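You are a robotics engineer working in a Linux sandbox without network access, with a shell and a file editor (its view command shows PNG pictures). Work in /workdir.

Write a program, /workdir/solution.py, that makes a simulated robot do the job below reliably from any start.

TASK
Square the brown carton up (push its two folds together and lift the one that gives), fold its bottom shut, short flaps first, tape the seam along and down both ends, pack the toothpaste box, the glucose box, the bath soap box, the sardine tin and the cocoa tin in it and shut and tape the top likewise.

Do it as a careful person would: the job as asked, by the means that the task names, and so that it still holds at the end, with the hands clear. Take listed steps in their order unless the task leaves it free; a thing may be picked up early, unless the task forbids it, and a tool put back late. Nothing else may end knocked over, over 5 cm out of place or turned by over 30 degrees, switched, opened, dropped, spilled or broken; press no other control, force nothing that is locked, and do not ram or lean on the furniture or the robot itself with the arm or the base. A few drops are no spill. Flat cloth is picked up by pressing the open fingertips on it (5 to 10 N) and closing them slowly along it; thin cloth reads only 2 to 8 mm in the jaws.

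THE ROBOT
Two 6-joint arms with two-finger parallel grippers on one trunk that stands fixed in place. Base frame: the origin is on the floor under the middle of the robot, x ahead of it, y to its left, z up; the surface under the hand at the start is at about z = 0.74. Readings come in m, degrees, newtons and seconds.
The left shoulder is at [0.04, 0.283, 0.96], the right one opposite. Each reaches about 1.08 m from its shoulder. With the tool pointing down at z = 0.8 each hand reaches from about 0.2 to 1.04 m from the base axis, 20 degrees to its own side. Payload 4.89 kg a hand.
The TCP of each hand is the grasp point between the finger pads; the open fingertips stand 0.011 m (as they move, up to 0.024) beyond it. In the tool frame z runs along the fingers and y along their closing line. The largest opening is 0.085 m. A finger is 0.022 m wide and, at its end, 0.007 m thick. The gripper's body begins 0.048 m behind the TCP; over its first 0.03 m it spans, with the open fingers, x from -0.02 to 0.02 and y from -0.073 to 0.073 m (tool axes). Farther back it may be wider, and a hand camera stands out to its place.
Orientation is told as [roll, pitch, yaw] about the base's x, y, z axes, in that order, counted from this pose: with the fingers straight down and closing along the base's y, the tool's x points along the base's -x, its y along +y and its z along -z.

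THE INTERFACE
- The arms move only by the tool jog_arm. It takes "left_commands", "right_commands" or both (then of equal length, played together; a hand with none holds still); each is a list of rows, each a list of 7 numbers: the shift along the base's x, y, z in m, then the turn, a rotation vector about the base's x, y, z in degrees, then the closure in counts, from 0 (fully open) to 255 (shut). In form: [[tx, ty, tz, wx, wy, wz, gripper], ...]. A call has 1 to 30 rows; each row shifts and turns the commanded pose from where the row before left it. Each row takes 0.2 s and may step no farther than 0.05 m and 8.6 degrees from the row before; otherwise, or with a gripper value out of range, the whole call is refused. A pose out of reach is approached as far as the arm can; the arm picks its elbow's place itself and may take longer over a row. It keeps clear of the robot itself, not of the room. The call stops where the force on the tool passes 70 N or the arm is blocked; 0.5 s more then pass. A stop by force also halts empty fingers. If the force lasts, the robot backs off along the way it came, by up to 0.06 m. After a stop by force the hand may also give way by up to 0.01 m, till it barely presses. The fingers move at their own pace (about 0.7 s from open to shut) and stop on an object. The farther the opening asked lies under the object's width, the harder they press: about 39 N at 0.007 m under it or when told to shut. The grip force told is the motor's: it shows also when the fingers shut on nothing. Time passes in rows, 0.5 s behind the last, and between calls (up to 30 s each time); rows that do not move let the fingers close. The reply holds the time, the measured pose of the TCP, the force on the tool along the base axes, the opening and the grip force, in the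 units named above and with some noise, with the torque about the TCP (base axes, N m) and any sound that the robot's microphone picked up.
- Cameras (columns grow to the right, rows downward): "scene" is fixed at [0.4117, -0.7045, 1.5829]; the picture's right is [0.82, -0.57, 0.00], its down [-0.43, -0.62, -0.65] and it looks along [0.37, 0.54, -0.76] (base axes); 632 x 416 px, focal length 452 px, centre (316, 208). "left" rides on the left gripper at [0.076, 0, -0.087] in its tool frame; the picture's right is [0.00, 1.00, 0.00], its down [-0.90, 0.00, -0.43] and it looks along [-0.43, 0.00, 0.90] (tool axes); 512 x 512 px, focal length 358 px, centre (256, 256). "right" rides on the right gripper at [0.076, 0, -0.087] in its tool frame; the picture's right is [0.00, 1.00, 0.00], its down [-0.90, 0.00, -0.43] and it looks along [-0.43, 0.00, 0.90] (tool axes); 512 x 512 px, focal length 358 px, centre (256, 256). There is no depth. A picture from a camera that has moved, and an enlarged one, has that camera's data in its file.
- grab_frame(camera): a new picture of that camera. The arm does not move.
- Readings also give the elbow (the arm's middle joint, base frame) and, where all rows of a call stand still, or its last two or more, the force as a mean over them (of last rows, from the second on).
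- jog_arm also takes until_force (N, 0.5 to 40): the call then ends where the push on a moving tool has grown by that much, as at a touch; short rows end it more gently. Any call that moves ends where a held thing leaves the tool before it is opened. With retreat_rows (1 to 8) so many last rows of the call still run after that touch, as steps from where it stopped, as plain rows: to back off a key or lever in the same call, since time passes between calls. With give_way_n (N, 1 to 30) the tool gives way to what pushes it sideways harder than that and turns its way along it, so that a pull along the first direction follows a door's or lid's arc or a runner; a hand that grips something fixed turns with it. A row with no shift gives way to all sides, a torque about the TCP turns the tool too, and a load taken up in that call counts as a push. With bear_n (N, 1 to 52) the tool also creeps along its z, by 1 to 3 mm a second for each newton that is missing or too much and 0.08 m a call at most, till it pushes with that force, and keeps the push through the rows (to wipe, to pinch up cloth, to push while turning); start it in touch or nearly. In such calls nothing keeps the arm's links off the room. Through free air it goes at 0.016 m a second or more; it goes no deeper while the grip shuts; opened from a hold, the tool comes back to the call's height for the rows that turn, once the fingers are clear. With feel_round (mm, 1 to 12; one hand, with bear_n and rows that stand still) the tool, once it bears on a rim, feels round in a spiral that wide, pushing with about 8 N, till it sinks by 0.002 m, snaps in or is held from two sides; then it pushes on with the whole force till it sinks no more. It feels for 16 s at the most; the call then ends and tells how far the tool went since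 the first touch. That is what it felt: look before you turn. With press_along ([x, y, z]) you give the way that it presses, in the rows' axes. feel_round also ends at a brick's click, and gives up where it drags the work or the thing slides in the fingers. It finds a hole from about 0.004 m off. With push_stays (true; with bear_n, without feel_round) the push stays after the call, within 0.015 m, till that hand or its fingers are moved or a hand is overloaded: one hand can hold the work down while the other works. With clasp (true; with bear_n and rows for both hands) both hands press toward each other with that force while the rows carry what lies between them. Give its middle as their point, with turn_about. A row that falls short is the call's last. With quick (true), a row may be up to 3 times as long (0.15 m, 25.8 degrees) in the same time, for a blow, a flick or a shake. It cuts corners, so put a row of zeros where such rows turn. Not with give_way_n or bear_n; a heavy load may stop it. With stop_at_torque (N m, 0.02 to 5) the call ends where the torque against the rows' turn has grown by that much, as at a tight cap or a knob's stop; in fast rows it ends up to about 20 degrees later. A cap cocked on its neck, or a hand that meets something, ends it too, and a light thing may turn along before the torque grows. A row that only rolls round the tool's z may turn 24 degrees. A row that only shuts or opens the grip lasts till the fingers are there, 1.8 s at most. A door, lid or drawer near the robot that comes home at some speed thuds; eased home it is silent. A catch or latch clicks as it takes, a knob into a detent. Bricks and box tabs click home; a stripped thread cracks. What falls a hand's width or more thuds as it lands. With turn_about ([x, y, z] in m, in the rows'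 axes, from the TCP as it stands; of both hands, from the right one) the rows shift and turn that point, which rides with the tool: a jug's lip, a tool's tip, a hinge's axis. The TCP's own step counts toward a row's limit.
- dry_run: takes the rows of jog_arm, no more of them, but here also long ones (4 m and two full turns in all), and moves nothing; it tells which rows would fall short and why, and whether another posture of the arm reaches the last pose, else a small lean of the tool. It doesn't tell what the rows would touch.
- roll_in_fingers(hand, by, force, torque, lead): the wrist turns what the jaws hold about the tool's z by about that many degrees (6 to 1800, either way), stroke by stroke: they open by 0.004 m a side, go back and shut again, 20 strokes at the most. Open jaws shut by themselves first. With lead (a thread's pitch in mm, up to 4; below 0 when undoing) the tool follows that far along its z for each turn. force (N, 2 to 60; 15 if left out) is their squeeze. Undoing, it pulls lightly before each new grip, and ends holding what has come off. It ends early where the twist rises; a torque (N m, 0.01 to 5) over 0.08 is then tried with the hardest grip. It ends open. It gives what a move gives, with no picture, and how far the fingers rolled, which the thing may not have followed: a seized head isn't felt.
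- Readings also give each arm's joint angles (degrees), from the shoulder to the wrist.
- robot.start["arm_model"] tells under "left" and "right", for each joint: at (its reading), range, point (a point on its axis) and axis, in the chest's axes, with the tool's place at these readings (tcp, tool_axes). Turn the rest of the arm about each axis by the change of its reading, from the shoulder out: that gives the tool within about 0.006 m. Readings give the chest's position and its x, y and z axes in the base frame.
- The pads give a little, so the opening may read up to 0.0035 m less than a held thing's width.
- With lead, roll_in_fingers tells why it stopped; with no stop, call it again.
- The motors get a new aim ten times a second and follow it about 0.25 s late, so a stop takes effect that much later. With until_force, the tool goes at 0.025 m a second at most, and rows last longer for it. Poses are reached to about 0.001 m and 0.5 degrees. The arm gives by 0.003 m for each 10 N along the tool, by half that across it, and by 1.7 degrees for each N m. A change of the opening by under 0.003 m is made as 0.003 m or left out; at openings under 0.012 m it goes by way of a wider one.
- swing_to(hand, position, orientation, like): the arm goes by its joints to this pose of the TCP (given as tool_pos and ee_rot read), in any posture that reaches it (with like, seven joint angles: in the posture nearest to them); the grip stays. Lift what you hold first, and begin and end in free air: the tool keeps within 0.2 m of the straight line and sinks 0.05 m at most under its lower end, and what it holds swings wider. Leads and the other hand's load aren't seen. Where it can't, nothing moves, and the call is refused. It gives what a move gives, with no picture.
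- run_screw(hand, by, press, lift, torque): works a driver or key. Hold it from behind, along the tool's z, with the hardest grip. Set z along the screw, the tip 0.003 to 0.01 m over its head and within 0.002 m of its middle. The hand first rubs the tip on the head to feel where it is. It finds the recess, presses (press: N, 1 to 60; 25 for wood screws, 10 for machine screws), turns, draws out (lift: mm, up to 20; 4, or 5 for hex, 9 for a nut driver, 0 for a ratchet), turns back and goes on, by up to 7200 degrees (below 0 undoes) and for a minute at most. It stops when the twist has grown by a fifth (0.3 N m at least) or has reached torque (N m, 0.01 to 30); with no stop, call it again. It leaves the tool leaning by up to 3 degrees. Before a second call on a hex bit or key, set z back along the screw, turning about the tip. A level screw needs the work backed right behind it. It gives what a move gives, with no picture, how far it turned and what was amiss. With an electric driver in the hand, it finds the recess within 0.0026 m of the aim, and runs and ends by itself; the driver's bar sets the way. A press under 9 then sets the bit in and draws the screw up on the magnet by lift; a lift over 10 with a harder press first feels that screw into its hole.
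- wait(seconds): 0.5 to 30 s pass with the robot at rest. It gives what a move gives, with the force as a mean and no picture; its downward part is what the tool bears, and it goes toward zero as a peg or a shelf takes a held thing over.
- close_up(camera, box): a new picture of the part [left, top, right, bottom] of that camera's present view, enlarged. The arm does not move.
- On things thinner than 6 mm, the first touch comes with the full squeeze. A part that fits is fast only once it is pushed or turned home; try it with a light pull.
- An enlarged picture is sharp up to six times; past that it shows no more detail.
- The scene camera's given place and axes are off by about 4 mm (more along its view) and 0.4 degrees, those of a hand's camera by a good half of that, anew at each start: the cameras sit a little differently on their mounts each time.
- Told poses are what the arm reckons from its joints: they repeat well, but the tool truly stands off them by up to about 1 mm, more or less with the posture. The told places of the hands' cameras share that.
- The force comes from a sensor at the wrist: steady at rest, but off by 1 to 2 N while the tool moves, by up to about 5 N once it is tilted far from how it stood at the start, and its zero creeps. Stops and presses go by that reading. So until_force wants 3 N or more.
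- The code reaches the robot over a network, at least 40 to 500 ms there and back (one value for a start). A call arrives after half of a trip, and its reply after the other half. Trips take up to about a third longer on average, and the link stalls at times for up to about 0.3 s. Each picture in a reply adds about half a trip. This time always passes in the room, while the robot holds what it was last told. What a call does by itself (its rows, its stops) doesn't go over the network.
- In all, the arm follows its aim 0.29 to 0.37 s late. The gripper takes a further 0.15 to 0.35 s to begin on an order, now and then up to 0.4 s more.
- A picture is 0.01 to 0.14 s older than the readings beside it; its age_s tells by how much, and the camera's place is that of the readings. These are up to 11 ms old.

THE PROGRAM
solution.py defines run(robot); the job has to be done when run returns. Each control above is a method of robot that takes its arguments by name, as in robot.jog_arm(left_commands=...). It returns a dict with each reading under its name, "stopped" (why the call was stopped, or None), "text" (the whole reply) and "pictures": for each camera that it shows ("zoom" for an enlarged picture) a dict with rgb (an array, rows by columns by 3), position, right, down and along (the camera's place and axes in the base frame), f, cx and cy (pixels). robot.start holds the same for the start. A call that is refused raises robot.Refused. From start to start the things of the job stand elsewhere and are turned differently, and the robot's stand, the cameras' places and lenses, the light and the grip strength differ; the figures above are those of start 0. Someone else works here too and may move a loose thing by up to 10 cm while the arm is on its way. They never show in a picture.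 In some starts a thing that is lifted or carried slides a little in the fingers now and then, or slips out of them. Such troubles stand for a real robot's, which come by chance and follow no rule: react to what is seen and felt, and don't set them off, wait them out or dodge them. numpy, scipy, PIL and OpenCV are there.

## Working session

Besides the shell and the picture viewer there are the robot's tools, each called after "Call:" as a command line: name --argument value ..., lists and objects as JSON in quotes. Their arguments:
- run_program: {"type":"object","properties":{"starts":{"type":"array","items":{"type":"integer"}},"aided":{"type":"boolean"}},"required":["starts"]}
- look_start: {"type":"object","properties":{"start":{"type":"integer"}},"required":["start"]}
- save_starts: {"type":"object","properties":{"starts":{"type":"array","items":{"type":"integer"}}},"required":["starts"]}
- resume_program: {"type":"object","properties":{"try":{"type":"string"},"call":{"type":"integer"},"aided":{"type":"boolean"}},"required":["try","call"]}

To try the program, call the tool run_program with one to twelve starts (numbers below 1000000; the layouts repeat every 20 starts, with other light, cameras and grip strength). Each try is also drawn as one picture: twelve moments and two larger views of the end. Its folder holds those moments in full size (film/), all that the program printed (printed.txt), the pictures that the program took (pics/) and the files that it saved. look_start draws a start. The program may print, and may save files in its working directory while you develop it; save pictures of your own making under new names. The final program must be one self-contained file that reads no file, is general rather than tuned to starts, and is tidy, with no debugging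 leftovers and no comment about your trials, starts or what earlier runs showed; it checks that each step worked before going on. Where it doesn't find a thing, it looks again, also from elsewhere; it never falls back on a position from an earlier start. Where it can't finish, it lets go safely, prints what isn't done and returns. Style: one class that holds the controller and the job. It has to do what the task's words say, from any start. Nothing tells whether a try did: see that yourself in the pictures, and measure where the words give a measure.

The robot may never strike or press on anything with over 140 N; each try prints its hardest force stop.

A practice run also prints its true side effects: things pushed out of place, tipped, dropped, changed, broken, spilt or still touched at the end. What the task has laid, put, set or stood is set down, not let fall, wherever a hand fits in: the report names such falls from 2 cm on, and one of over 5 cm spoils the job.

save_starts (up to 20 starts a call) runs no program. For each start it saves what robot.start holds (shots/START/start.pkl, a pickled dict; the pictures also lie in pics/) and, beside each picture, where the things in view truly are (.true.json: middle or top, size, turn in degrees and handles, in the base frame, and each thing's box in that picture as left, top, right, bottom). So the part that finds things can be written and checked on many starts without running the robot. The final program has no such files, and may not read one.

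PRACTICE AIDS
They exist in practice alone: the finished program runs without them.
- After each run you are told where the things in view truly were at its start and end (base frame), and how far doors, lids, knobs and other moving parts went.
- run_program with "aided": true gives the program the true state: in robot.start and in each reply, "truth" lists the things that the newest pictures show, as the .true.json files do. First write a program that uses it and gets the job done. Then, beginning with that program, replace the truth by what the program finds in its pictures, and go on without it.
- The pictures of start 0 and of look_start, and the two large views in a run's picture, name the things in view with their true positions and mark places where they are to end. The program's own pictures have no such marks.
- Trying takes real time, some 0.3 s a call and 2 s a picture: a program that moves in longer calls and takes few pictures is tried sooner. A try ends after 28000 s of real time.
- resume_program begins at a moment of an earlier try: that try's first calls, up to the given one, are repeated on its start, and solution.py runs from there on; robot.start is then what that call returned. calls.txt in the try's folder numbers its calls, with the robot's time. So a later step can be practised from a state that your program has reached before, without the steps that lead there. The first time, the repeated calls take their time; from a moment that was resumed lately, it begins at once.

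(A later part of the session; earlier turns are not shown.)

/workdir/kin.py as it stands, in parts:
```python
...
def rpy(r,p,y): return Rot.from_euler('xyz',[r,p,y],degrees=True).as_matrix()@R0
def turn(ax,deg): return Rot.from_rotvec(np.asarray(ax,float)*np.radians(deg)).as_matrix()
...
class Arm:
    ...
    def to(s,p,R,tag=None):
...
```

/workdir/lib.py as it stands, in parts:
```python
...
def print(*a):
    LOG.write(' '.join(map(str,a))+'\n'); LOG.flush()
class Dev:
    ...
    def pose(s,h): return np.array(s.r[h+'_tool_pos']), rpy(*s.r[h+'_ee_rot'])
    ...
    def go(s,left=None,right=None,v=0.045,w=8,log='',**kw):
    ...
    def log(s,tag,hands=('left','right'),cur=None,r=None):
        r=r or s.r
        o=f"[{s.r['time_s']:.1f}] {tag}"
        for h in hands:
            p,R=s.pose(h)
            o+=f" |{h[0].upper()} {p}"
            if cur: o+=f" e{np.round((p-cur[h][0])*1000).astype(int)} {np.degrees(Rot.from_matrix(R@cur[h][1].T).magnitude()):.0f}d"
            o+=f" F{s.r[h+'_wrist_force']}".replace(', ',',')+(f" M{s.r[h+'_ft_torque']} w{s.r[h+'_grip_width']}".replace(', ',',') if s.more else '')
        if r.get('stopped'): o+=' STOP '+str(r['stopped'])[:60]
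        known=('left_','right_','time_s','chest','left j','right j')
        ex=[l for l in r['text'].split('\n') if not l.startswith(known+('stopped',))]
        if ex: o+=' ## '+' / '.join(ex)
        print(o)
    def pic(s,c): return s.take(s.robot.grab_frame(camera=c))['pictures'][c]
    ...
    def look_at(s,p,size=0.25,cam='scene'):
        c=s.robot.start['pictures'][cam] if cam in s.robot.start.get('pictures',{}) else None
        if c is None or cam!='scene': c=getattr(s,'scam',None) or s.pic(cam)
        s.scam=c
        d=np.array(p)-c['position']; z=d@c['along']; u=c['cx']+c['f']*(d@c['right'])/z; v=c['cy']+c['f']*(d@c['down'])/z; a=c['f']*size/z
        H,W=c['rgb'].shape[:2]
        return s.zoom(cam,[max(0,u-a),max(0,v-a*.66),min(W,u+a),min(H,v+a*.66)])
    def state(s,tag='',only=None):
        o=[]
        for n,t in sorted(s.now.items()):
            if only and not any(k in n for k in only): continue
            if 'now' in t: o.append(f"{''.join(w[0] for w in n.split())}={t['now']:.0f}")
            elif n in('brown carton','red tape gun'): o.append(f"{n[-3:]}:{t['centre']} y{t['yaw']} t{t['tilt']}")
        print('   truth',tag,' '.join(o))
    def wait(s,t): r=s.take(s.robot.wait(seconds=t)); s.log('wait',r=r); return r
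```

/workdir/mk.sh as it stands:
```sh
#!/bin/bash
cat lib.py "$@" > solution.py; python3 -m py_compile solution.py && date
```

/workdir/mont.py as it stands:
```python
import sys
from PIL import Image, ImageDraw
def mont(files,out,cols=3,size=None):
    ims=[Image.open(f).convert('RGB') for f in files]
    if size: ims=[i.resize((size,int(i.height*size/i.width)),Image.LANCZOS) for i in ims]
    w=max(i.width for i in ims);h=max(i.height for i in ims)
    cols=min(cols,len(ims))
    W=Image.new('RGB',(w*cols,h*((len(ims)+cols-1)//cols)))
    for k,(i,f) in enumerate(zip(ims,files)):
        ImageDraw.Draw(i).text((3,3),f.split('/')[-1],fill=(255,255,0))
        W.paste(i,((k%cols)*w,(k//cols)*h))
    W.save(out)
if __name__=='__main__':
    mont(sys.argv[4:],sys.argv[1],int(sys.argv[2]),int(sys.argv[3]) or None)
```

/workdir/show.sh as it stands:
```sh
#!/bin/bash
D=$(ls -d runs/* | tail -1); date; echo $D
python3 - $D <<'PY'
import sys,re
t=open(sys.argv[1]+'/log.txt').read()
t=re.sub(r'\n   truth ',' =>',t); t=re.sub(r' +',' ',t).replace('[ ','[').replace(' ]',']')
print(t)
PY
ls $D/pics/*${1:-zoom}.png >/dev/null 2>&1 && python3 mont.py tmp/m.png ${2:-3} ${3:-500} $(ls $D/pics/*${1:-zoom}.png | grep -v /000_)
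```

View /workdir/tmp/m.png

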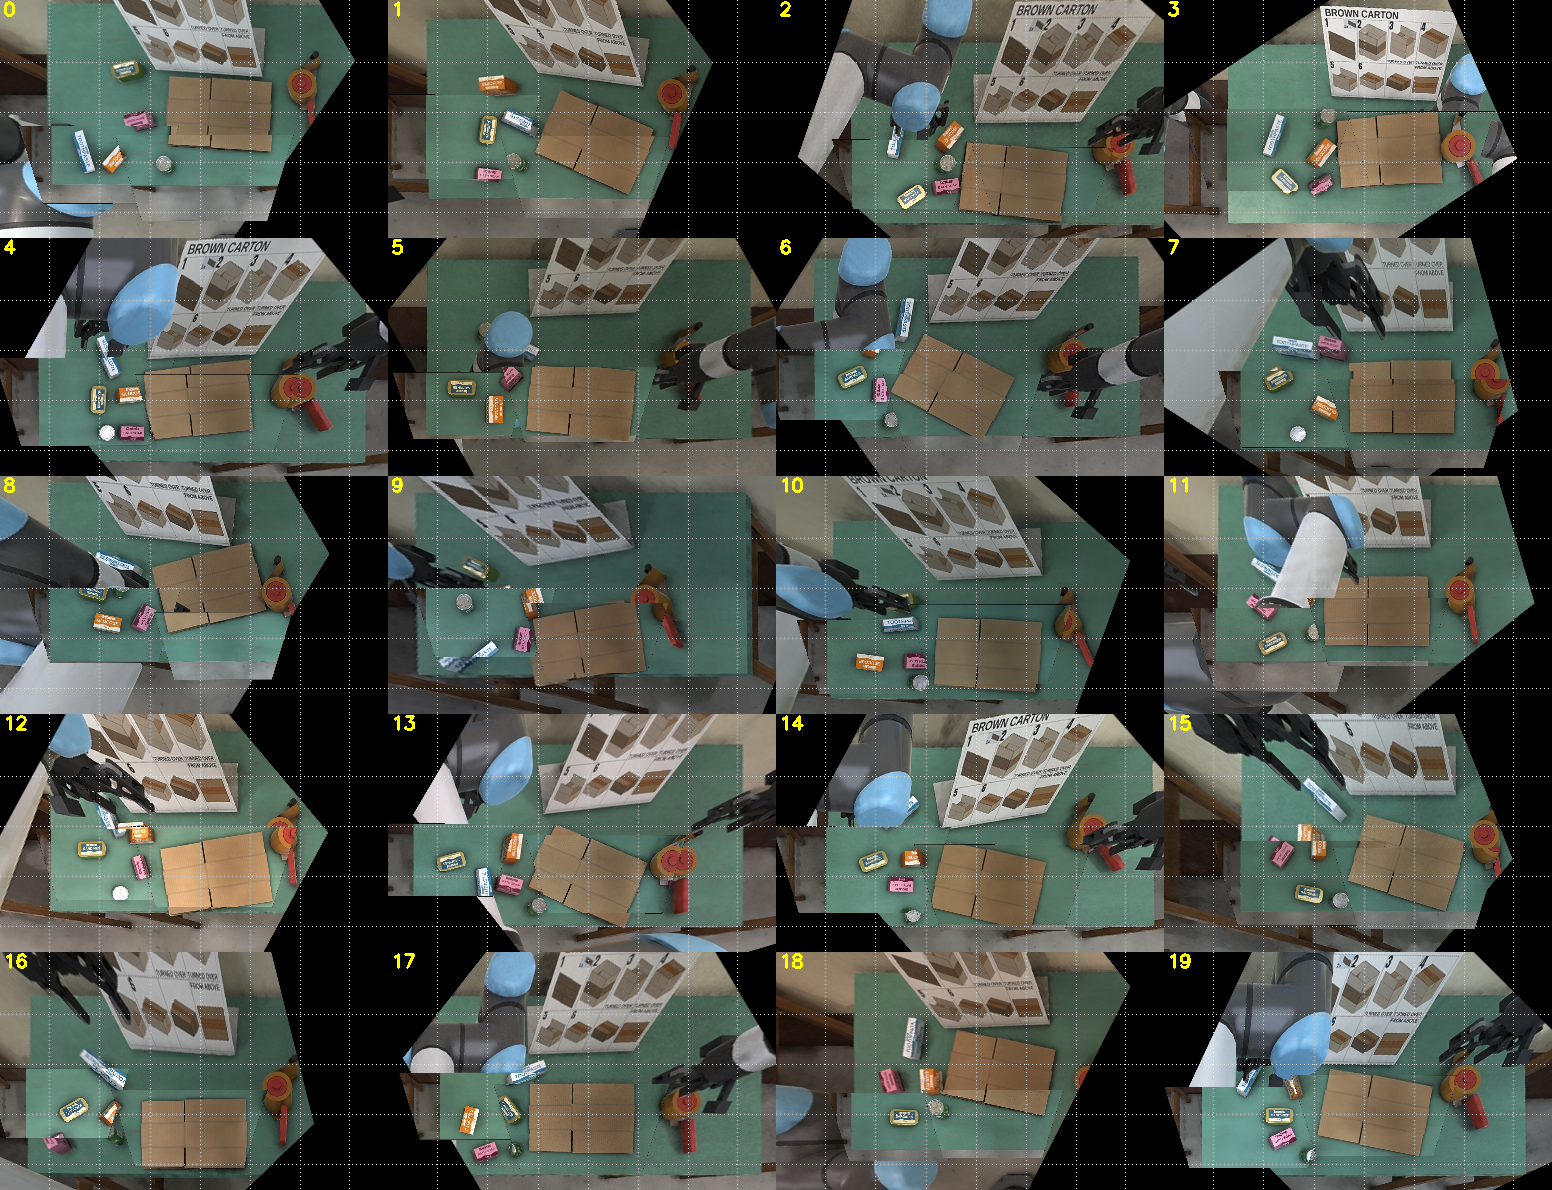

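```bash
cd /workdir
cat > e2.py <<'EOF'
def run(robot):
    s=Dev(robot); G=140; s.g={'left':G,'right':G}
    u,v=X,Y
    st=lambda: s.state(only=('wall','brown','bottom'))
    s.look_at([.61,-.3,.85],0.35)
    p,R=s.cmd['right']
    for d in([0,-.03,.005],[0,-.06,.008],[0,-.09,.005],[0,-.12,0],[0,-.16,0]):
        s.go(right=[(p+d,R)],log='back',v=0.01); st()
    s.wait(5); s.look_at([.61,-.3,.85],0.35); st()
    a=np.radians(s.T['left wall']['now'])
    c=np.array(s.T['brown carton']['centre']); c=c+0.085*(Z*np.sin(a)-v*np.cos(a)); c[2]=0.74+0.087
    SG={'left':1,'right':-1}
    def hold(h,c,az,gap):
        R=turn(v,az)@turn(u,-SG[h]*30)@rpy(0,0,-90*SG[h])
        return (c+SG[h]*gap*v-R@[-0.011,0,0.011],R,0)
    def both(L,**kw): return s.go(left=[hold('left',*x) for x in L],right=[hold('right',*x) for x in L],**kw)
    s.go(right=[(p+[0,-.22,0.03],rpy(0,0,90))],log='off')
    both([(c+0.1*Z,-50,0.19),(c,-50,0.16)],log='near')
    for g in(0.13,0.124,0.121,0.119):
        both([(c,-50,g)],log=f'gap {g}',v=0.01); st()
    s.look_at([.61,-.3,.85],0.35)
    c2=c.copy(); c2[2]=0.74+0.17
    both([(c2,-50,g)],log='lift',v=0.02); st()
    both([(c2,40,g)],log='turn',w=6); st()
    c3=c.copy(); c3[2]=0.74+0.139
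    both([(c3,40,g)],log='down',v=0.02); st()
    both([(c3-0.01*Z,40,g)],log='down',until_force=3); st()
    c3[2]=(s.pose('left')[0]+s.pose('left')[1]@[-0.011,0,0.011])[2]; print(c3)
    both([(c3,40,0.135)],log='open',v=0.005); st()
    both([(c3,40,0.17)],log='open'); st()
    s.look_at([.61,-.3,.85],0.35); s.state()
    for k,t in s.now.items():
        if 'pivot' in t: print(k,t['pivot'],t['axis'],t['centre'])
EOF
./mk.sh e2.py
```

```text
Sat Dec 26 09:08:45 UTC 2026
```

Call:
resume_program --try "runs/005_start7" --call 33 --aided true

```text
start 7: the program ran to its end; ended at 88 s after 23 calls; force stops 1, the hardest at 79 N; side effects: none; picture: runs/006_start7/film.png
truly, at the start (base frame, m): brown carton middle [0.61, -0.265, 0.742], turned -90.0 degrees; toothpaste box middle [0.79, 0.049, 0.757], turned -100.0 degrees; brown carton inside top [0.565, -0.265, 0.828], turned -90.0 degrees; glucose box middle [0.561, -0.033, 0.76], turned 63.0 degrees; bath soap box middle [0.789, -0.092, 0.756], turned -105.0 degrees; sardine tin middle [0.673, 0.141, 0.753], turned 118.0 degrees; cocoa tin middle [0.467, 0.069, 0.762], turned 11.0 degrees; brown carton back bottom flap middle [0.516, -0.435, 0.752], turned to 0.0 degrees (shut 90.0, open 0.0); brown carton right bottom flap middle [0.52, -0.47, 0.745], turned to -0.0 degrees (shut 90.0, open 0.0); brown carton back wall middle [0.61, -0.435, 0.752], turned to 178.0 degrees (shut 90.0, open 0.0); brown carton front bottom flap middle [0.516, -0.265, 0.742], turned to 0.0 degrees (shut 90.0, open 0.0); brown carton left bottom flap middle [0.52, -0.23, 0.749], turned to 0.0 degrees (shut 90.0, open 0.0); brown carton back top flap middle [0.704, -0.435, 0.752], turned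 to 0.0 degrees (shut 90.0, open 0.0); brown carton left wall middle [0.61, -0.23, 0.749], turned to 2.0 degrees (shut 90.0, open 0.0); brown carton left top flap middle [0.7, -0.23, 0.749], turned to 0.0 degrees (shut 90.0, open 0.0); brown carton front top flap middle [0.704, -0.265, 0.742], turned to 0.0 degrees (shut 90.0, open 0.0)
truly, at the end (base frame, m): brown carton middle [0.531, -0.32, 0.876], turned -90.0 degrees; toothpaste box middle [0.79, 0.049, 0.757], turned -100.0 degrees; glucose box middle [0.561, -0.033, 0.76], turned 63.0 degrees; bath soap box middle [0.789, -0.092, 0.756], turned -105.0 degrees; sardine tin middle [0.673, 0.141, 0.753], turned 118.0 degrees; cocoa tin middle [0.467, 0.069, 0.762], turned 11.0 degrees; brown carton right wall middle [0.618, -0.442, 0.876], turned to 90.4 degrees (shut 90.0, open 0.0); brown carton left wall middle [0.619, -0.198, 0.876], turned to 90.4 degrees (shut 90.0, open 0.0); brown carton right bottom flap middle [0.617, -0.442, 0.966], turned to -0.0 degrees (shut 90.0, open 0.0); brown carton left bottom flap middle [0.619, -0.198, 0.966], turned to -0.0 degrees (shut 90.0, open 0.0); brown carton right top flap middle [0.617, -0.442, 0.787], turned to -0.0 degrees (shut 90.0, open 0.0); brown carton left top flap middle [0.619, -0.198, 0.787], turned to -0.0 degrees (shut 90.0, open 0.0); brown carton back wall middle [0.705, -0.32, 0.876], turned to 89.6 degrees (shut 90.0, open 0.0); red tape gun middle [0.624, -0.701, 0.769], turned 10.0 degrees; brown carton front bottom flap middle [0.531, -0.32, 0.97], turned to 0.2 degrees (shut 90.0, open 0.0); brown carton front top flap middle [0.531, -0.32, 0.783], turned to 0.2 degrees (shut 90.0, open 0.0)
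truly, parts that move: brown carton back bottom flap turns from 90 (shut) to 0 (open) degrees: 0 at the start, 0 to 0 on the way, 0 at the end; brown carton right bottom flap turns from 90 (shut) to 0 (open) degrees: -0 at the start, -0 to -0 on the way, -0 at the end; brown carton back wall turns from 90 (shut) to 0 (open) degrees: 178 at the start, 45 to 178 on the way, 89.6 at the end; brown carton front bottom flap turns from 90 (shut) to 0 (open) degrees: 0 at the start, 0 to 0.2 on the way, 0.2 at the end; brown carton left bottom flap turns from 90 (shut) to 0 (open) degrees: 0 at the start, 0 to 0 on the way, -0 at the end; brown carton back top flap turns from 90 (shut) to 0 (open) degrees: 0 at the start, 0 to 0 on the way, 0 at the end; brown carton left wall turns from 90 (shut) to 0 (open) degrees: 2 at the start, 2 to 135.1 on the way, 90.4 at the end; brown carton left top flap turns from 90 (shut) to 0 (open) degrees: 0 at the start, 0 to 0 on the way, -0 at the end
```

```bash
cd /workdir; ./show.sh zoom 4 400
```

```text
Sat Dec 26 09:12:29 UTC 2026
runs/006_start7
[53.5] back |R [0.6084 -0.4392 0.9194] e[0 0 1] 0d F[3.1,0.5,3.6] ## stops so far: 1, the hardest at 79 N => bbf=0 bw=87 ton:[0.616, -0.314, 0.742] y-90.0 t0 lbf=-0 lw=93 rbf=-0 rw=93
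[55.2] back |R [0.6083 -0.4692 0.9221] e[0 0 0] 0d F[2.3,0.5,3.6] ## stops so far: 1, the hardest at 79 N => bbf=0 bw=94 ton:[0.616, -0.314, 0.742] y-90.0 t0 lbf=-0 lw=86 rbf=-0 rw=86
[56.9] back |R [0.6084 -0.499 0.919] e[0 0 0] 0d F[2.9,0.0,4.0] ## stops so far: 1, the hardest at 79 N => bbf=0 bw=94 ton:[0.616, -0.314, 0.742] y-90.0 t0 lbf=-0 lw=86 rbf=-0 rw=86
[58.5] back |R [0.6081 -0.5291 0.9139] e[-1 0 0] 0d F[3.0,0.3,3.5] ## stops so far: 1, the hardest at 79 N => bbf=0 bw=94 ton:[0.616, -0.314, 0.742] y-90.0 t0 lbf=-0 lw=86 rbf=-0 rw=86
[60.5] back |R [0.6086 -0.569 0.9136] e[0 0 0] 0d F[3.0,0.3,3.4] ## stops so far: 1, the hardest at 79 N => bbf=0 bw=94 ton:[0.616, -0.314, 0.742] y-90.0 t0 lbf=-0 lw=86 rbf=-0 rw=86
[66.4] wait |L [0.6108 -0.0571 0.865] F[-0.6,-0.4,-0.7] |R [0.6086 -0.5689 0.9138] F[2.9,0.5,3.7] ## stops so far: 1, the hardest at 79 N => bbf=0 bw=94 ton:[0.616, -0.314, 0.742] y-90.0 t0 lbf=-0 lw=86 rbf=-0 rw=86
[68.8] off |R [0.6078 -0.629 0.9439] e[-1 0 0] 0d F[0.4,0.6,0.1] ## stops so far: 1, the hardest at 79 N
[71.9] near |L [0.6134 -0.1455 0.8304] e[0 0 1] 0d F[-1.2,0.8,-0.8] |R [0.6123 -0.495 0.8291] e[-1 0 0] 0d F[-0.4,-0.5,0.6] ## stops so far: 1, the hardest at 79 N
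[73.6] gap 0.13 |L [0.6131 -0.1754 0.8302] e[0 0 1] 0d F[-1.2,1.2,-1.1] |R [0.612 -0.4652 0.8298] e[-1 0 0] 0d F[-0.8,-0.7,0.3] ## stops so far: 1, the hardest at 79 N => bbf=0 bw=94 ton:[0.616, -0.314, 0.742] y-90.0 t0 fbf=0 lbf=-0 lw=86 rbf=-0 rw=86
[74.6] gap 0.124 |L [0.6129 -0.1809 0.8306] e[0 0 1] 0d F[-1.7,2.6,-0.8] |R [0.6121 -0.4593 0.83] e[-1 0 0] 0d F[-0.9,-1.9,0.7] ## stops so far: 1, the hardest at 79 N => bbf=0 bw=92 ton:[0.616, -0.318, 0.742] y-90.0 t0 fbf=0 lbf=-0 lw=88 rbf=-0 rw=88
[75.7] gap 0.121 |L [0.6133 -0.1822 0.83] e[0 2 0] 0d F[-1.2,9.2,-0.5] |R [0.6122 -0.4584 0.8301] e[-1 -2 1] 1d F[-1.0,-8.8,0.1] ## stops so far: 1, the hardest at 79 N => bbf=0 bw=90 ton:[0.616, -0.32, 0.742] y-90.0 t0 fbf=0 lbf=-0 lw=90 rbf=-0 rw=90
[76.7] gap 0.119 |L [0.6136 -0.1824 0.83] e[1 4 0] 1d F[-1.3,13.3,-0.6] |R [0.612 -0.4584 0.8299] e[-1 -4 0] 1d F[-1.1,-13.0,0.2] ## stops so far: 1, the hardest at 79 N => bbf=0 bw=90 ton:[0.616, -0.32, 0.742] y-90.0 t0 fbf=0 lbf=-0 lw=90 rbf=-0 rw=90
[78.9] lift |L [0.6135 -0.1823 0.9123] e[1 4 0] 0d F[-1.4,13.3,-2.6] |R [0.6123 -0.4582 0.9127] e[-1 -4 0] 1d F[-1.2,-13.4,-0.5] ## stops so far: 1, the hardest at 79 N => bbf=0 bw=90 ton:[0.617, -0.32, 0.824] y-90.0 t0 fbf=0 lbf=-0 lw=90 rbf=-0 rw=90
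[82.8] turn |L [0.6201 -0.1824 0.9131] e[2 4 0] 0d F[-1.5,11.3,-0.5] |R [0.6187 -0.4585 0.9133] e[0 -4 0] 0d F[-0.1,-11.9,-1.3] ## stops so far: 1, the hardest at 79 N => bbf=0 bw=90 ton:[0.531, -0.32, 0.909] y-90.0 t90 fbf=0 lbf=-0 lw=90 rbf=-0 rw=90
[84.0] down |L [0.6201 -0.1822 0.8823] e[2 4 0] 0d F[-0.5,13.1,-0.3] |R [0.6182 -0.4584 0.8819] e[0 -4 0] 0d F[0.7,-13.5,-1.5] ## stops so far: 1, the hardest at 79 N => bbf=0 bw=90 ton:[0.531, -0.32, 0.878] y-91.0 t90 fbf=0 lbf=-0 lw=90 rbf=-0 rw=90
[85.2] down |L [0.6203 -0.1821 0.8804] e[2 4 8] 0d F[-0.7,2.3,-0.3] |R [0.6186 -0.4589 0.8811] e[0 -5 9] 0d F[0.7,-2.8,-2.2] STOP stopped in row 1 (right hand): the force on the tool changed ## stops so far: 1, the hardest at 79 N => bbf=0 bw=89 ton:[0.531, -0.32, 0.877] y-90.0 t90 fbf=0 lbf=-0 lw=91 rbf=-0 rw=91
[0.616 -0.3201 0.8773]
[86.7] open |L [0.6191 -0.17 0.8804] e[1 0 0] 0d F[-1.0,-0.5,0.1] |R [0.6187 -0.469 0.8806] e[0 1 0] 0d F[0.4,-0.3,-1.2] ## stops so far: 1, the hardest at 79 N => bbf=0 bw=90 ton:[0.531, -0.32, 0.876] y-90.0 t90 fbf=0 lbf=-0 lw=90 rbf=-0 rw=90
[87.8] open |L [0.618 -0.1359 0.8807] e[-1 -1 0] 0d F[-0.8,-0.5,0.1] |R [0.6185 -0.5049 0.8804] e[0 0 0] 0d F[0.6,-0.3,-1.4] ## stops so far: 1, the hardest at 79 N => bbf=0 bw=90 ton:[0.531, -0.32, 0.876] y-90.0 t90 lbf=-0 lw=90 rbf=-0 rw=90 => bbf=0 bw=90 ton:[0.531, -0.32, 0.876] y-90.0 t90 lbf=-0 ltf=-0 lw=90 gun:[0.624, -0.701, 0.769] y10.0 t0 rbf=-0 rtf=-0 rw=90
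right wall [0.532, -0.44, 0.876] [0.0, 0.0, 1.0] [0.618, -0.442, 0.876]
left wall [0.704, -0.2, 0.876] [0.0, 0.0, 1.0] [0.619, -0.198, 0.876]
right bottom flap [0.617, -0.442, 0.923] [-1.0, 0.0, 0.0] [0.617, -0.442, 0.966]
left bottom flap [0.619, -0.198, 0.923] [1.0, 0.0, 0.0] [0.619, -0.198, 0.966]
right top flap [0.617, -0.442, 0.83] [1.0, 0.0, 0.0] [0.617, -0.442, 0.787]
left top flap [0.619, -0.198, 0.83] [-1.0, 0.0, 0.0] [0.619, -0.198, 0.787]
back wall [0.702, -0.44, 0.876] [0.0, 0.0, 1.0] [0.705, -0.32, 0.876]
back bottom flap [0.705, -0.32, 0.927] [-0.01, -1.0, 0.0] [0.705, -0.32, 0.97]
```

View /workdir/tmp/m.png

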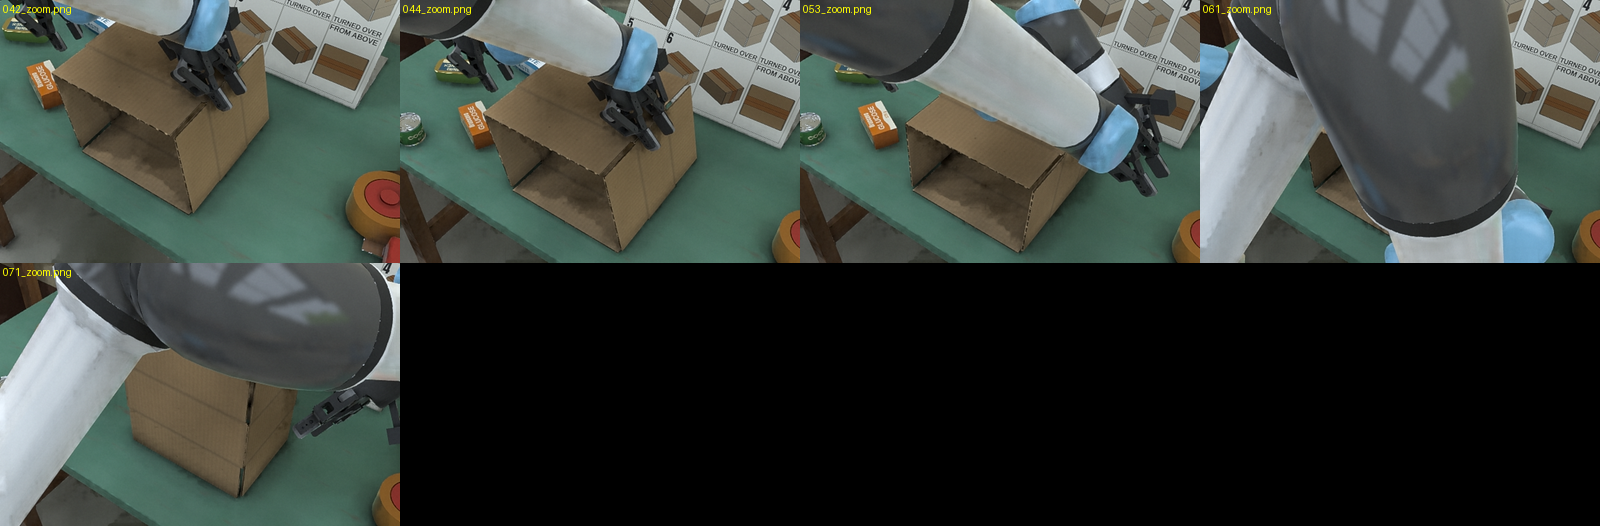

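```bash
cd /workdir; tail -2 runs/006_start7/calls.txt
sed -i "s/known=('left_',/known=('stops so','left_',/" lib.py
cat > e3.py <<'EOF'
SG={'left':1,'right':-1}
def run(robot):
    s=Dev(robot); u,v=X,Y
    c=np.array([0.618,-0.320,0.923])
    st=lambda: s.state(only=('left wall','brown','bottom'))
    def short(h,b,r=0.06,off=0.002):
        sg=SG[h]; tl=np.interp(b,[0,90,140],[30,18,8]); R=turn(u,-sg*tl)@rpy(0,0,-90*sg); a=np.radians(b)
        d=-sg*v*np.sin(a)+Z*np.cos(a); n=sg*v*np.cos(a)+Z*np.sin(a)
        return (c+sg*0.122*v+r*d+(off+0.011*abs(n@R[:,0]))*n-0.0235*R[:,2],R,200)
    def both(f,L,**kw): return s.go(left=[f('left',*x) for x in L],right=[f('right',*x) for x in L],**kw)
    both(short,[(0,0.06,0.03),(0,0.06,0.01)],log='near')
    s.pic('left'); s.pic('right'); st()
    for top in(90,120,145):
        both(short,[(b,) for b in range(0 if top==90 else 60,top+1,10 if top<145 else 5)],log=f'fold {top}'); st()
        if top==90: s.pic('left')
        both(short,[(b,) for b in range(top,20,-15)],log='back'); st()
        s.wait(2); st()
    s.pic('left'); s.wait(10); st()
EOF
./mk.sh e3.py
```

```text
55 87.8 s jog_arm
56 88.1 s close_up
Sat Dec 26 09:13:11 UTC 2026
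```

Call:
resume_program --try "runs/006_start7" --call 56 --aided true

```text
start 7: the program ran to its end; ended at 127 s after 15 calls; force stops 0; side effects: none; picture: runs/007_start7/film.png
truly, at the start (base frame, m): brown carton middle [0.61, -0.265, 0.742], turned -90.0 degrees; toothpaste box middle [0.79, 0.049, 0.757], turned -100.0 degrees; brown carton inside top [0.565, -0.265, 0.828], turned -90.0 degrees; glucose box middle [0.561, -0.033, 0.76], turned 63.0 degrees; bath soap box middle [0.789, -0.092, 0.756], turned -105.0 degrees; sardine tin middle [0.673, 0.141, 0.753], turned 118.0 degrees; cocoa tin middle [0.467, 0.069, 0.762], turned 11.0 degrees; brown carton back bottom flap middle [0.516, -0.435, 0.752], turned to 0.0 degrees (shut 90.0, open 0.0); brown carton right bottom flap middle [0.52, -0.47, 0.745], turned to -0.0 degrees (shut 90.0, open 0.0); brown carton back wall middle [0.61, -0.435, 0.752], turned to 178.0 degrees (shut 90.0, open 0.0); brown carton front bottom flap middle [0.516, -0.265, 0.742], turned to 0.0 degrees (shut 90.0, open 0.0); brown carton left bottom flap middle [0.52, -0.23, 0.749], turned to 0.0 degrees (shut 90.0, open 0.0); brown carton back top flap middle [0.704, -0.435, 0.752], turned to 0.0 degrees (shut 90.0, open 0.0); brown carton left wall middle [0.61, -0.23, 0.749], turned to 2.0 degrees (shut 90.0, open 0.0); brown carton left top flap middle [0.7, -0.23, 0.749], turned to 0.0 degrees (shut 90.0, open 0.0); brown carton front top flap middle [0.704, -0.265, 0.742], turned to 0.0 degrees (shut 90.0, open 0.0)
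truly, at the end (base frame, m): brown carton middle [0.531, -0.32, 0.876], turned -90.0 degrees; brown carton inside top [0.618, -0.32, 0.921], turned -90.0 degrees; glucose box middle [0.561, -0.033, 0.76], turned 63.0 degrees; bath soap box middle [0.789, -0.092, 0.756], turned -105.0 degrees; sardine tin middle [0.673, 0.141, 0.753], turned 118.0 degrees; cocoa tin middle [0.467, 0.069, 0.762], turned 11.0 degrees; brown carton right bottom flap middle [0.618, -0.4, 0.934], turned to 75.7 degrees (shut 90.0, open 0.0); brown carton left bottom flap middle [0.618, -0.24, 0.933], turned to 76.4 degrees (shut 90.0, open 0.0); brown carton left wall middle [0.618, -0.198, 0.876], turned to 90.0 degrees (shut 90.0, open 0.0); brown carton right wall middle [0.618, -0.442, 0.876], turned to 90.0 degrees (shut 90.0, open 0.0); brown carton back bottom flap middle [0.705, -0.32, 0.97], turned to 0.0 degrees (shut 90.0, open 0.0); brown carton front bottom flap middle [0.531, -0.32, 0.97], turned to 0.2 degrees (shut 90.0, open 0.0); brown carton back wall middle [0.705, -0.32, 0.876], turned to 90.0 degrees (shut 90.0, open 0.0); brown carton left top flap middle [0.618, -0.198, 0.787], turned to -0.0 degrees (shut 90.0, open 0.0); brown carton right top flap middle [0.617, -0.442, 0.787], turned to -0.0 degrees (shut 90.0, open 0.0); brown carton back top flap middle [0.704, -0.32, 0.783], turned to 0.3 degrees (shut 90.0, open 0.0)
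truly, parts that move: brown carton back bottom flap turns from 90 (shut) to 0 (open) degrees: 0 at the start, 0 to 0 on the way, 0 at the end; brown carton right bottom flap turns from 90 (shut) to 0 (open) degrees: -0 at the start, -0 to 143 on the way, 75.7 at the end; brown carton back wall turns from 90 (shut) to 0 (open) degrees: 178 at the start, 76.4 to 178 on the way, 90 at the end; brown carton front bottom flap turns from 90 (shut) to 0 (open) degrees: 0 at the start, 0 to 0.2 on the way, 0.2 at the end; brown carton left bottom flap turns from 90 (shut) to 0 (open) degrees: 0 at the start, 0 to 144.1 on the way, 76.4 at the end; brown carton back top flap turns from 90 (shut) to 0 (open) degrees: 0 at the start, 0 to 0.4 on the way, 0.3 at the end; brown carton left wall turns from 90 (shut) to 0 (open) degrees: 2 at the start, 2 to 103.6 on the way, 90 at the end; brown carton left top flap turns from 90 (shut) to 0 (open) degrees: 0 at the start, 0 to 0 on the way, -0 at the end
```

```bash
cd /workdir; ./show.sh left 4 350
```

```text
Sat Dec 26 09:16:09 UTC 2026
runs/007_start7
[90.5] near |L [0.6186 -0.1663 1.0043] e[1 0 1] 0d F[0.0,0.0,-0.7] |R [0.6173 -0.4729 1.0039] e[-1 0 1] 0d F[-0.5,-0.6,-1.1] => bbf=0 ton:[0.531, -0.32, 0.876] y-90.0 t90 fbf=0 lbf=-0 lw=90 rbf=-0
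[94.0] fold 90 |L [0.619 -0.2498 0.9538] e[1 1 3] 0d F[0.4,2.0,3.9] |R [0.6179 -0.39 0.9532] e[0 -1 2] 0d F[-1.4,-2.5,3.5] => bbf=0 ton:[0.532, -0.321, 0.876] y-90.0 t90 fbf=0 lbf=87 lw=90 rbf=88
[96.2] back |L [0.6187 -0.2103 1.001] e[1 0 1] 0d F[0.3,-0.4,-0.7] |R [0.6177 -0.4288 1.0005] e[0 1 0] 0d F[-0.6,0.3,-0.8] => bbf=0 ton:[0.531, -0.321, 0.876] y-90.0 t90 fbf=0 lbf=45 lw=90 rbf=45
[98.9] wait |L [0.6189 -0.2102 1.0009] F[0.1,-0.3,-0.9] |R [0.618 -0.4289 1.0006] F[-0.5,-0.1,-0.8] => bbf=0 ton:[0.531, -0.321, 0.876] y-90.0 t90 fbf=0 lbf=45 lw=90 rbf=45
[101.2] fold 120 |L [0.6182 -0.2501 0.927] e[0 0 3] 0d F[0.5,-0.4,4.5] |R [0.6178 -0.3897 0.9263] e[0 1 2] 0d F[-0.3,0.2,4.1] => bbf=0 ton:[0.531, -0.321, 0.876] y-90.0 t90 fbf=0 lbf=118 lw=90 rbf=118
[103.5] back |L [0.6183 -0.2103 1.0011] e[0 0 1] 0d F[0.2,-0.5,-0.5] |R [0.6175 -0.429 1.0002] e[0 0 0] 0d F[-0.8,0.0,-0.9] => bbf=0 ton:[0.531, -0.321, 0.876] y-90.0 t90 fbf=0 lbf=61 lw=90 rbf=61
[106.2] wait |L [0.6185 -0.2102 1.001] F[0.1,-0.6,-0.7] |R [0.6176 -0.429 1.0002] F[-0.7,0.2,-0.9] => bbf=0 ton:[0.531, -0.321, 0.876] y-90.0 t90 fbf=0 lbf=61 lw=90 rbf=61
[110.7] fold 145 |L [0.6185 -0.2391 0.9061] e[1 0 2] 0d F[0.8,-1.5,3.3] |R [0.6176 -0.3998 0.9051] e[0 1 1] 0d F[0.3,1.7,3.3] => bbf=0 ton:[0.531, -0.32, 0.876] y-90.0 t90 fbf=0 lbf=144 lw=90 rbf=143
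[113.5] back |L [0.6182 -0.2051 1.0029] e[0 0 1] 0d F[-0.3,-0.5,-0.5] |R [0.6182 -0.4346 1.0029] e[0 1 1] 0d F[-0.8,0.5,-1.6] => bbf=0 ton:[0.531, -0.32, 0.876] y-90.0 t90 fbf=0 lbf=76 lw=90 rbf=76
[116.2] wait |L [0.6183 -0.2052 1.0028] F[-0.1,-0.5,-0.5] |R [0.6182 -0.4346 1.0029] F[-0.8,0.5,-1.6] => bbf=0 ton:[0.531, -0.32, 0.876] y-90.0 t90 fbf=0 lbf=76 lw=90 rbf=76
[127.3] wait |L [0.6183 -0.2052 1.0028] F[-0.1,-0.7,-0.7] |R [0.6182 -0.4346 1.0029] F[-0.7,0.6,-1.5] => bbf=0 ton:[0.531, -0.32, 0.876] y-90.0 t90 fbf=0 lbf=76 lw=90 rbf=76
```

View /workdir/tmp/m.png

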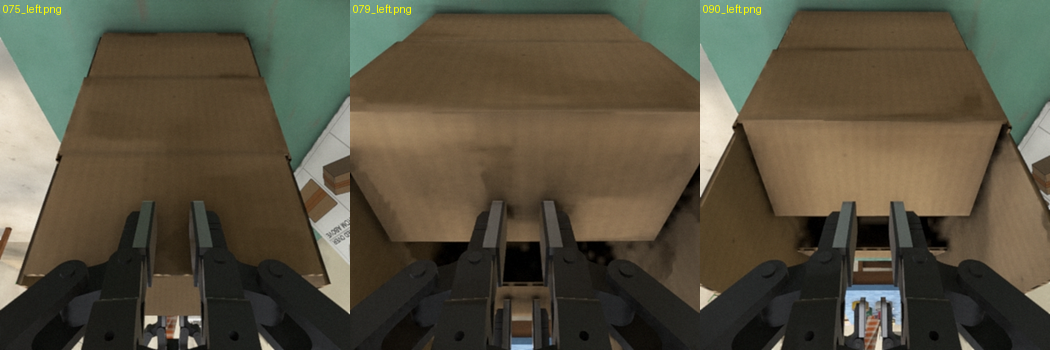

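```bash
cd /workdir
cat > vis.py <<'EOF'
import json,numpy as np,cv2
def load(f):
    p=json.load(open(f.replace('.png','.json')));p={k:(np.array(v) if isinstance(v,list) else v) for k,v in p.items()}
    p['rgb']=cv2.imread(f)[...,::-1].copy();return p
def proj(p,P):
    G=np.asarray(P)-p['position'];d=G@p['along'];return np.stack([p['cx']+p['f']*(G@p['right'])/d,p['cy']+p['f']*(G@p['down'])/d],-1)
def ray(p,uv):
    d=p['along']+(uv[0]-p['cx'])/p['f']*p['right']+(uv[1]-p['cy'])/p['f']*p['down'];return d/np.linalg.norm(d)
def plane(p,o,a,b,ra,rb,res,grid=0.01):
    A=np.arange(ra[0],ra[1],res);B=np.arange(rb[1],rb[0],-res)
    P=np.asarray(o)+A[None,:,None]*a+B[:,None,None]*b;uv=proj(p,P)-.5
    im=cv2.remap(p['rgb'],uv[...,0].astype('f4'),uv[...,1].astype('f4'),cv2.INTER_CUBIC)
    if grid:
        for x in np.arange(np.ceil(ra[0]/grid)*grid,ra[1]-res,grid):
            i=int(round((x-ra[0])/res));im[::5,i]=255
            if round(x/grid)%2==0: cv2.putText(im,f'{x*1000:.0f}',(i-10,10),0,.35,(255,255,0))
        for y in np.arange(np.ceil(rb[0]/grid)*grid+grid,rb[1]-res,grid):
            i=int(round((rb[1]-y)/res));im[i,::5]=255
            if round(y/grid)%2==0: cv2.putText(im,f'{y*1000:.0f}',(0,i+3),0,.35,(255,255,0))
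    return im
def save(im,f='/workdir/tmp/m.png'): cv2.imwrite(f,np.ascontiguousarray(im[...,::-1]))
EOF
python3 - <<'EOF'
import sys; sys.path.insert(0,'/workdir')
from vis import *
a=np.radians(23);u=np.array([np.cos(a),np.sin(a),0]);v=np.array([-u[1],u[0],0])
L=lambda n:load(f'/workdir/runs/002_start3/pics/{n}_right.png')
o=lambda z:np.array([.628,-.581,z])
A=plane(L('005'),o(.798),u,v,(-.165,.165),(-.07,.07),.0004)
B=plane(L('005'),o(.742),u,v,(-.165,.165),(-.07,.07),.0004)
C=plane(L('010'),o(.795),u,v,(-.165,.165),(-.07,.07),.0004)
D=plane(L('010'),o(.783),u,v,(-.165,.165),(-.07,.07),.0004)
E=plane(L('008'),o(.795),u,v,(.08,.1625),(-.07,-.0),.0002)
F=plane(L('008'),o(.744),u,v,(.08,.1625),(-.07,-.0),.0002)
G=cv2.resize(L('017')['rgb'][215:335,310:450],(825,350),interpolation=cv2.INTER_CUBIC)
G=cv2.resize(L('017')['rgb'][215:335,310:450],(412,350),interpolation=cv2.INTER_CUBIC)
H=cv2.resize(L('008')['rgb'][260:380,240:380],(413,350),interpolation=cv2.INTER_CUBIC)
print(A.shape,E.shape)
r=np.hstack([E[:350,:412],F[:350,:413],G,H])
save(np.vstack([np.hstack([A,B])[:,:1650],np.hstack([C,D])[:,:1650],r]))
EOF
```

```text
(350, 825, 3) (350, 413, 3)
```

View /workdir/tmp/m.png

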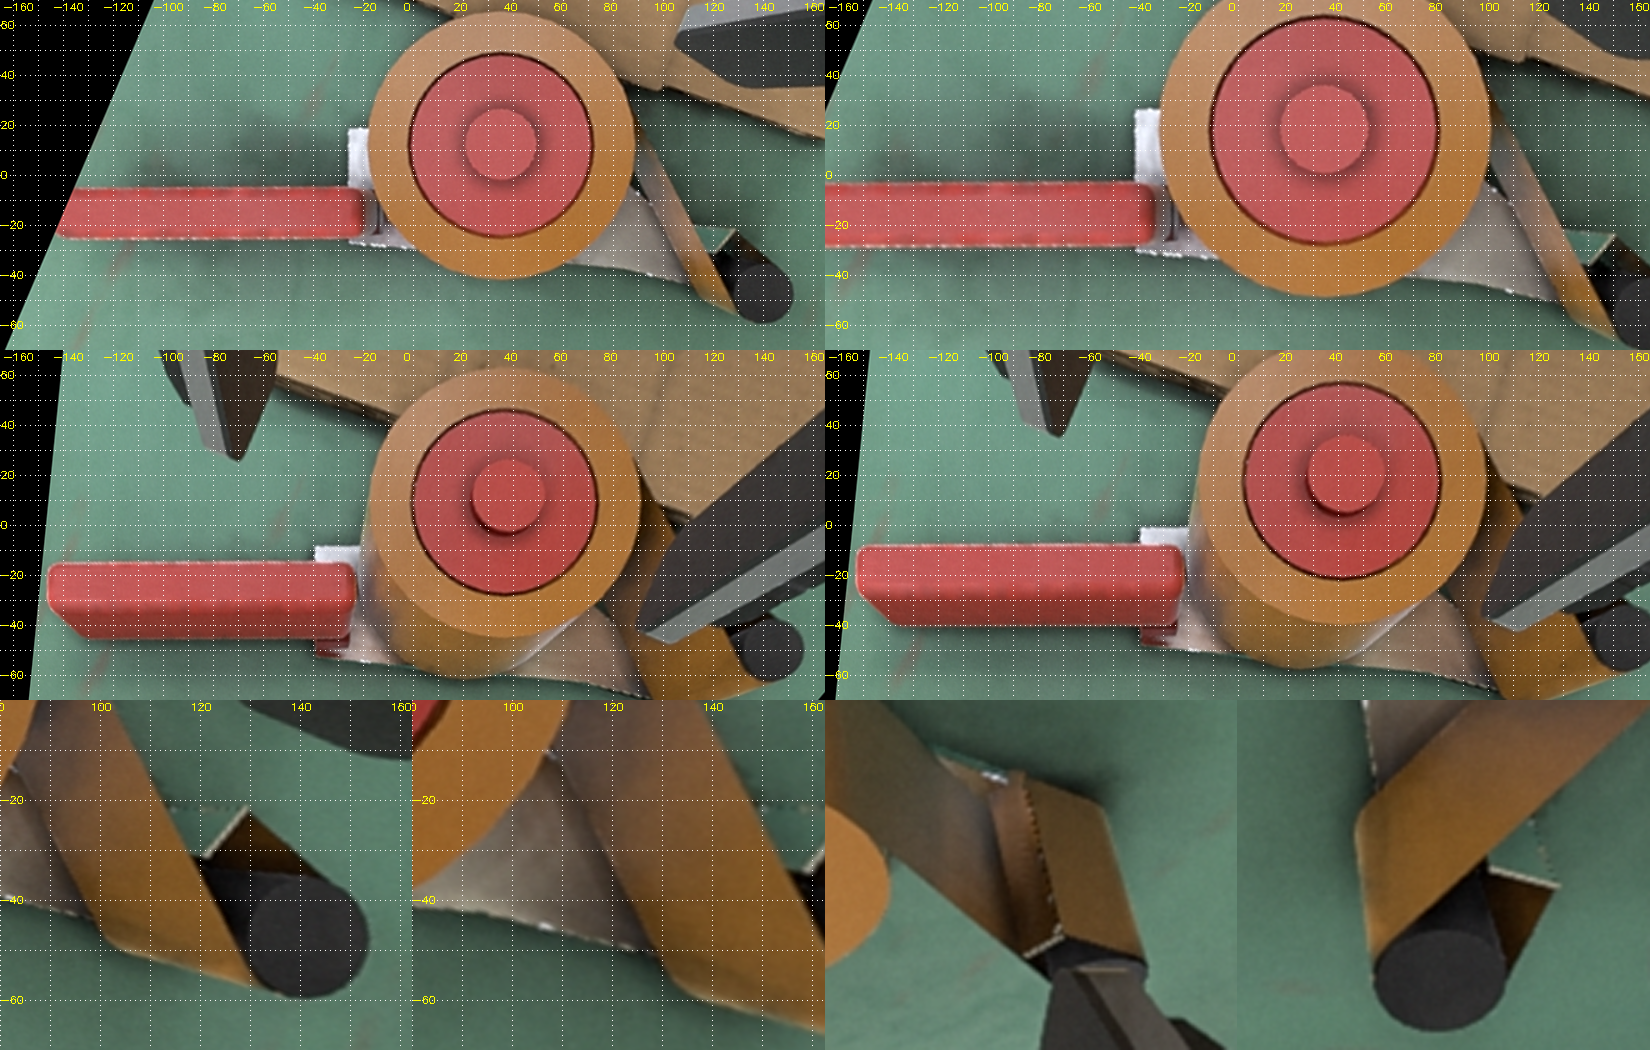

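```bash
cd /workdir
cat > tmp/k1.py <<'EOF'
import sys; sys.path.insert(0,'/workdir')
from kin import *
def gun(roller,th,lam=0):
    h=np.array([0,np.cos(np.radians(th)),np.sin(np.radians(th))]); G=np.column_stack([-h,np.cross(-X,-h),-X])
    R=G@rpy(0,0,180); R=turn(G[:,1],-lam)@R
    return roller+G@[-.1835,.0335,.0045],R
for cx,cy in((.52,-.1),(.52,-.33),(.68,-.25)):
    print(cx,cy); a=Arm('right')
    a.to([.6,-.65,.95],rpy(0,0,-90)); a.to([.6,-.65,.775],rpy(0,0,-170),'grip'); a.to([.6,-.65,1.0],rpy(0,0,-170))
    a.to([.6,-.6,1.05],rpy(0,0,-90));a.to([.6,-.6,1.05],rpy(0,0,0))
    for top in(.845,):
        for tag,y,z,th in(('start',-.136,top-.05,115),('top',0,top+.012,50),('end',.136,top-.07,40)):
            a.to(*gun(np.array([cx,cy+y,z]),th),tag)
EOF
python3 tmp/k1.py
```

```text
0.52 -0.1
grip q [-36  32 109 141  90 134] err 0.000 sv 0.23 w1 [ 0.44 -0.69  1.02] w2 [ 0.52 -0.59  1.02] w3 [ 0.6  -0.65  1.02]
start q [-17  62 155 273  73  25] err 0.607 sv 0.10 w1 [ 0.2  -0.45  0.85] w2 [ 0.23 -0.33  0.85] w3 [ 0.29 -0.35  0.93]
top q [ 46  42 114 246 136 -40] err 0.375 sv 0.12 w1 [ 0.36 -0.1   0.92] w2 [ 0.27 -0.01  0.92] w3 [ 0.27 -0.01  1.02]
end q [ 57  64  82 237 147 -50] err 0.000 sv 0.21 w1 [0.38 0.09 0.82] w2 [0.27 0.15 0.82] w3 [0.27 0.16 0.92]
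0.52 -0.33
grip q [-36  32 109 141  90 134] err 0.000 sv 0.23 w1 [ 0.44 -0.69  1.02] w2 [ 0.52 -0.59  1.02] w3 [ 0.6  -0.65  1.02]
start q [-66  52 144 273  24  25] err 0.241 sv 0.10 w1 [ 0.16 -0.62  0.84] w2 [ 0.27 -0.57  0.84] w3 [ 0.28 -0.59  0.94]
top q [ 12  34 145 269 102 -40] err 0.487 sv 0.10 w1 [ 0.3  -0.36  0.92] w2 [ 0.27 -0.24  0.92] w3 [ 0.27 -0.24  1.02]
end q [ 39  54 120 264 129 -50] err 0.000 sv 0.16 w1 [ 0.35 -0.17  0.82] w2 [ 0.27 -0.08  0.82] w3 [ 0.27 -0.07  0.92]
0.68 -0.25
grip q [-36  32 109 141  90 134] err 0.000 sv 0.23 w1 [ 0.44 -0.69  1.02] w2 [ 0.52 -0.59  1.02] w3 [ 0.6  -0.65  1.02]
start q [-32  49 126 265  58  25] err 0.000 sv 0.19 w1 [ 0.37 -0.6   0.85] w2 [ 0.43 -0.49  0.85] w3 [ 0.43 -0.49  0.95]
top q [ 18  41 115 247 108 -40] err 0.000 sv 0.21 w1 [ 0.47 -0.28  0.92] w2 [ 0.43 -0.16  0.92] w3 [ 0.43 -0.16  1.02]
end q [ 35  61  92 243 125 -50] err 0.000 sv 0.22 w1 [ 0.51 -0.1   0.82] w2 [0.43 0.   0.82] w3 [0.43 0.01 0.92]
```

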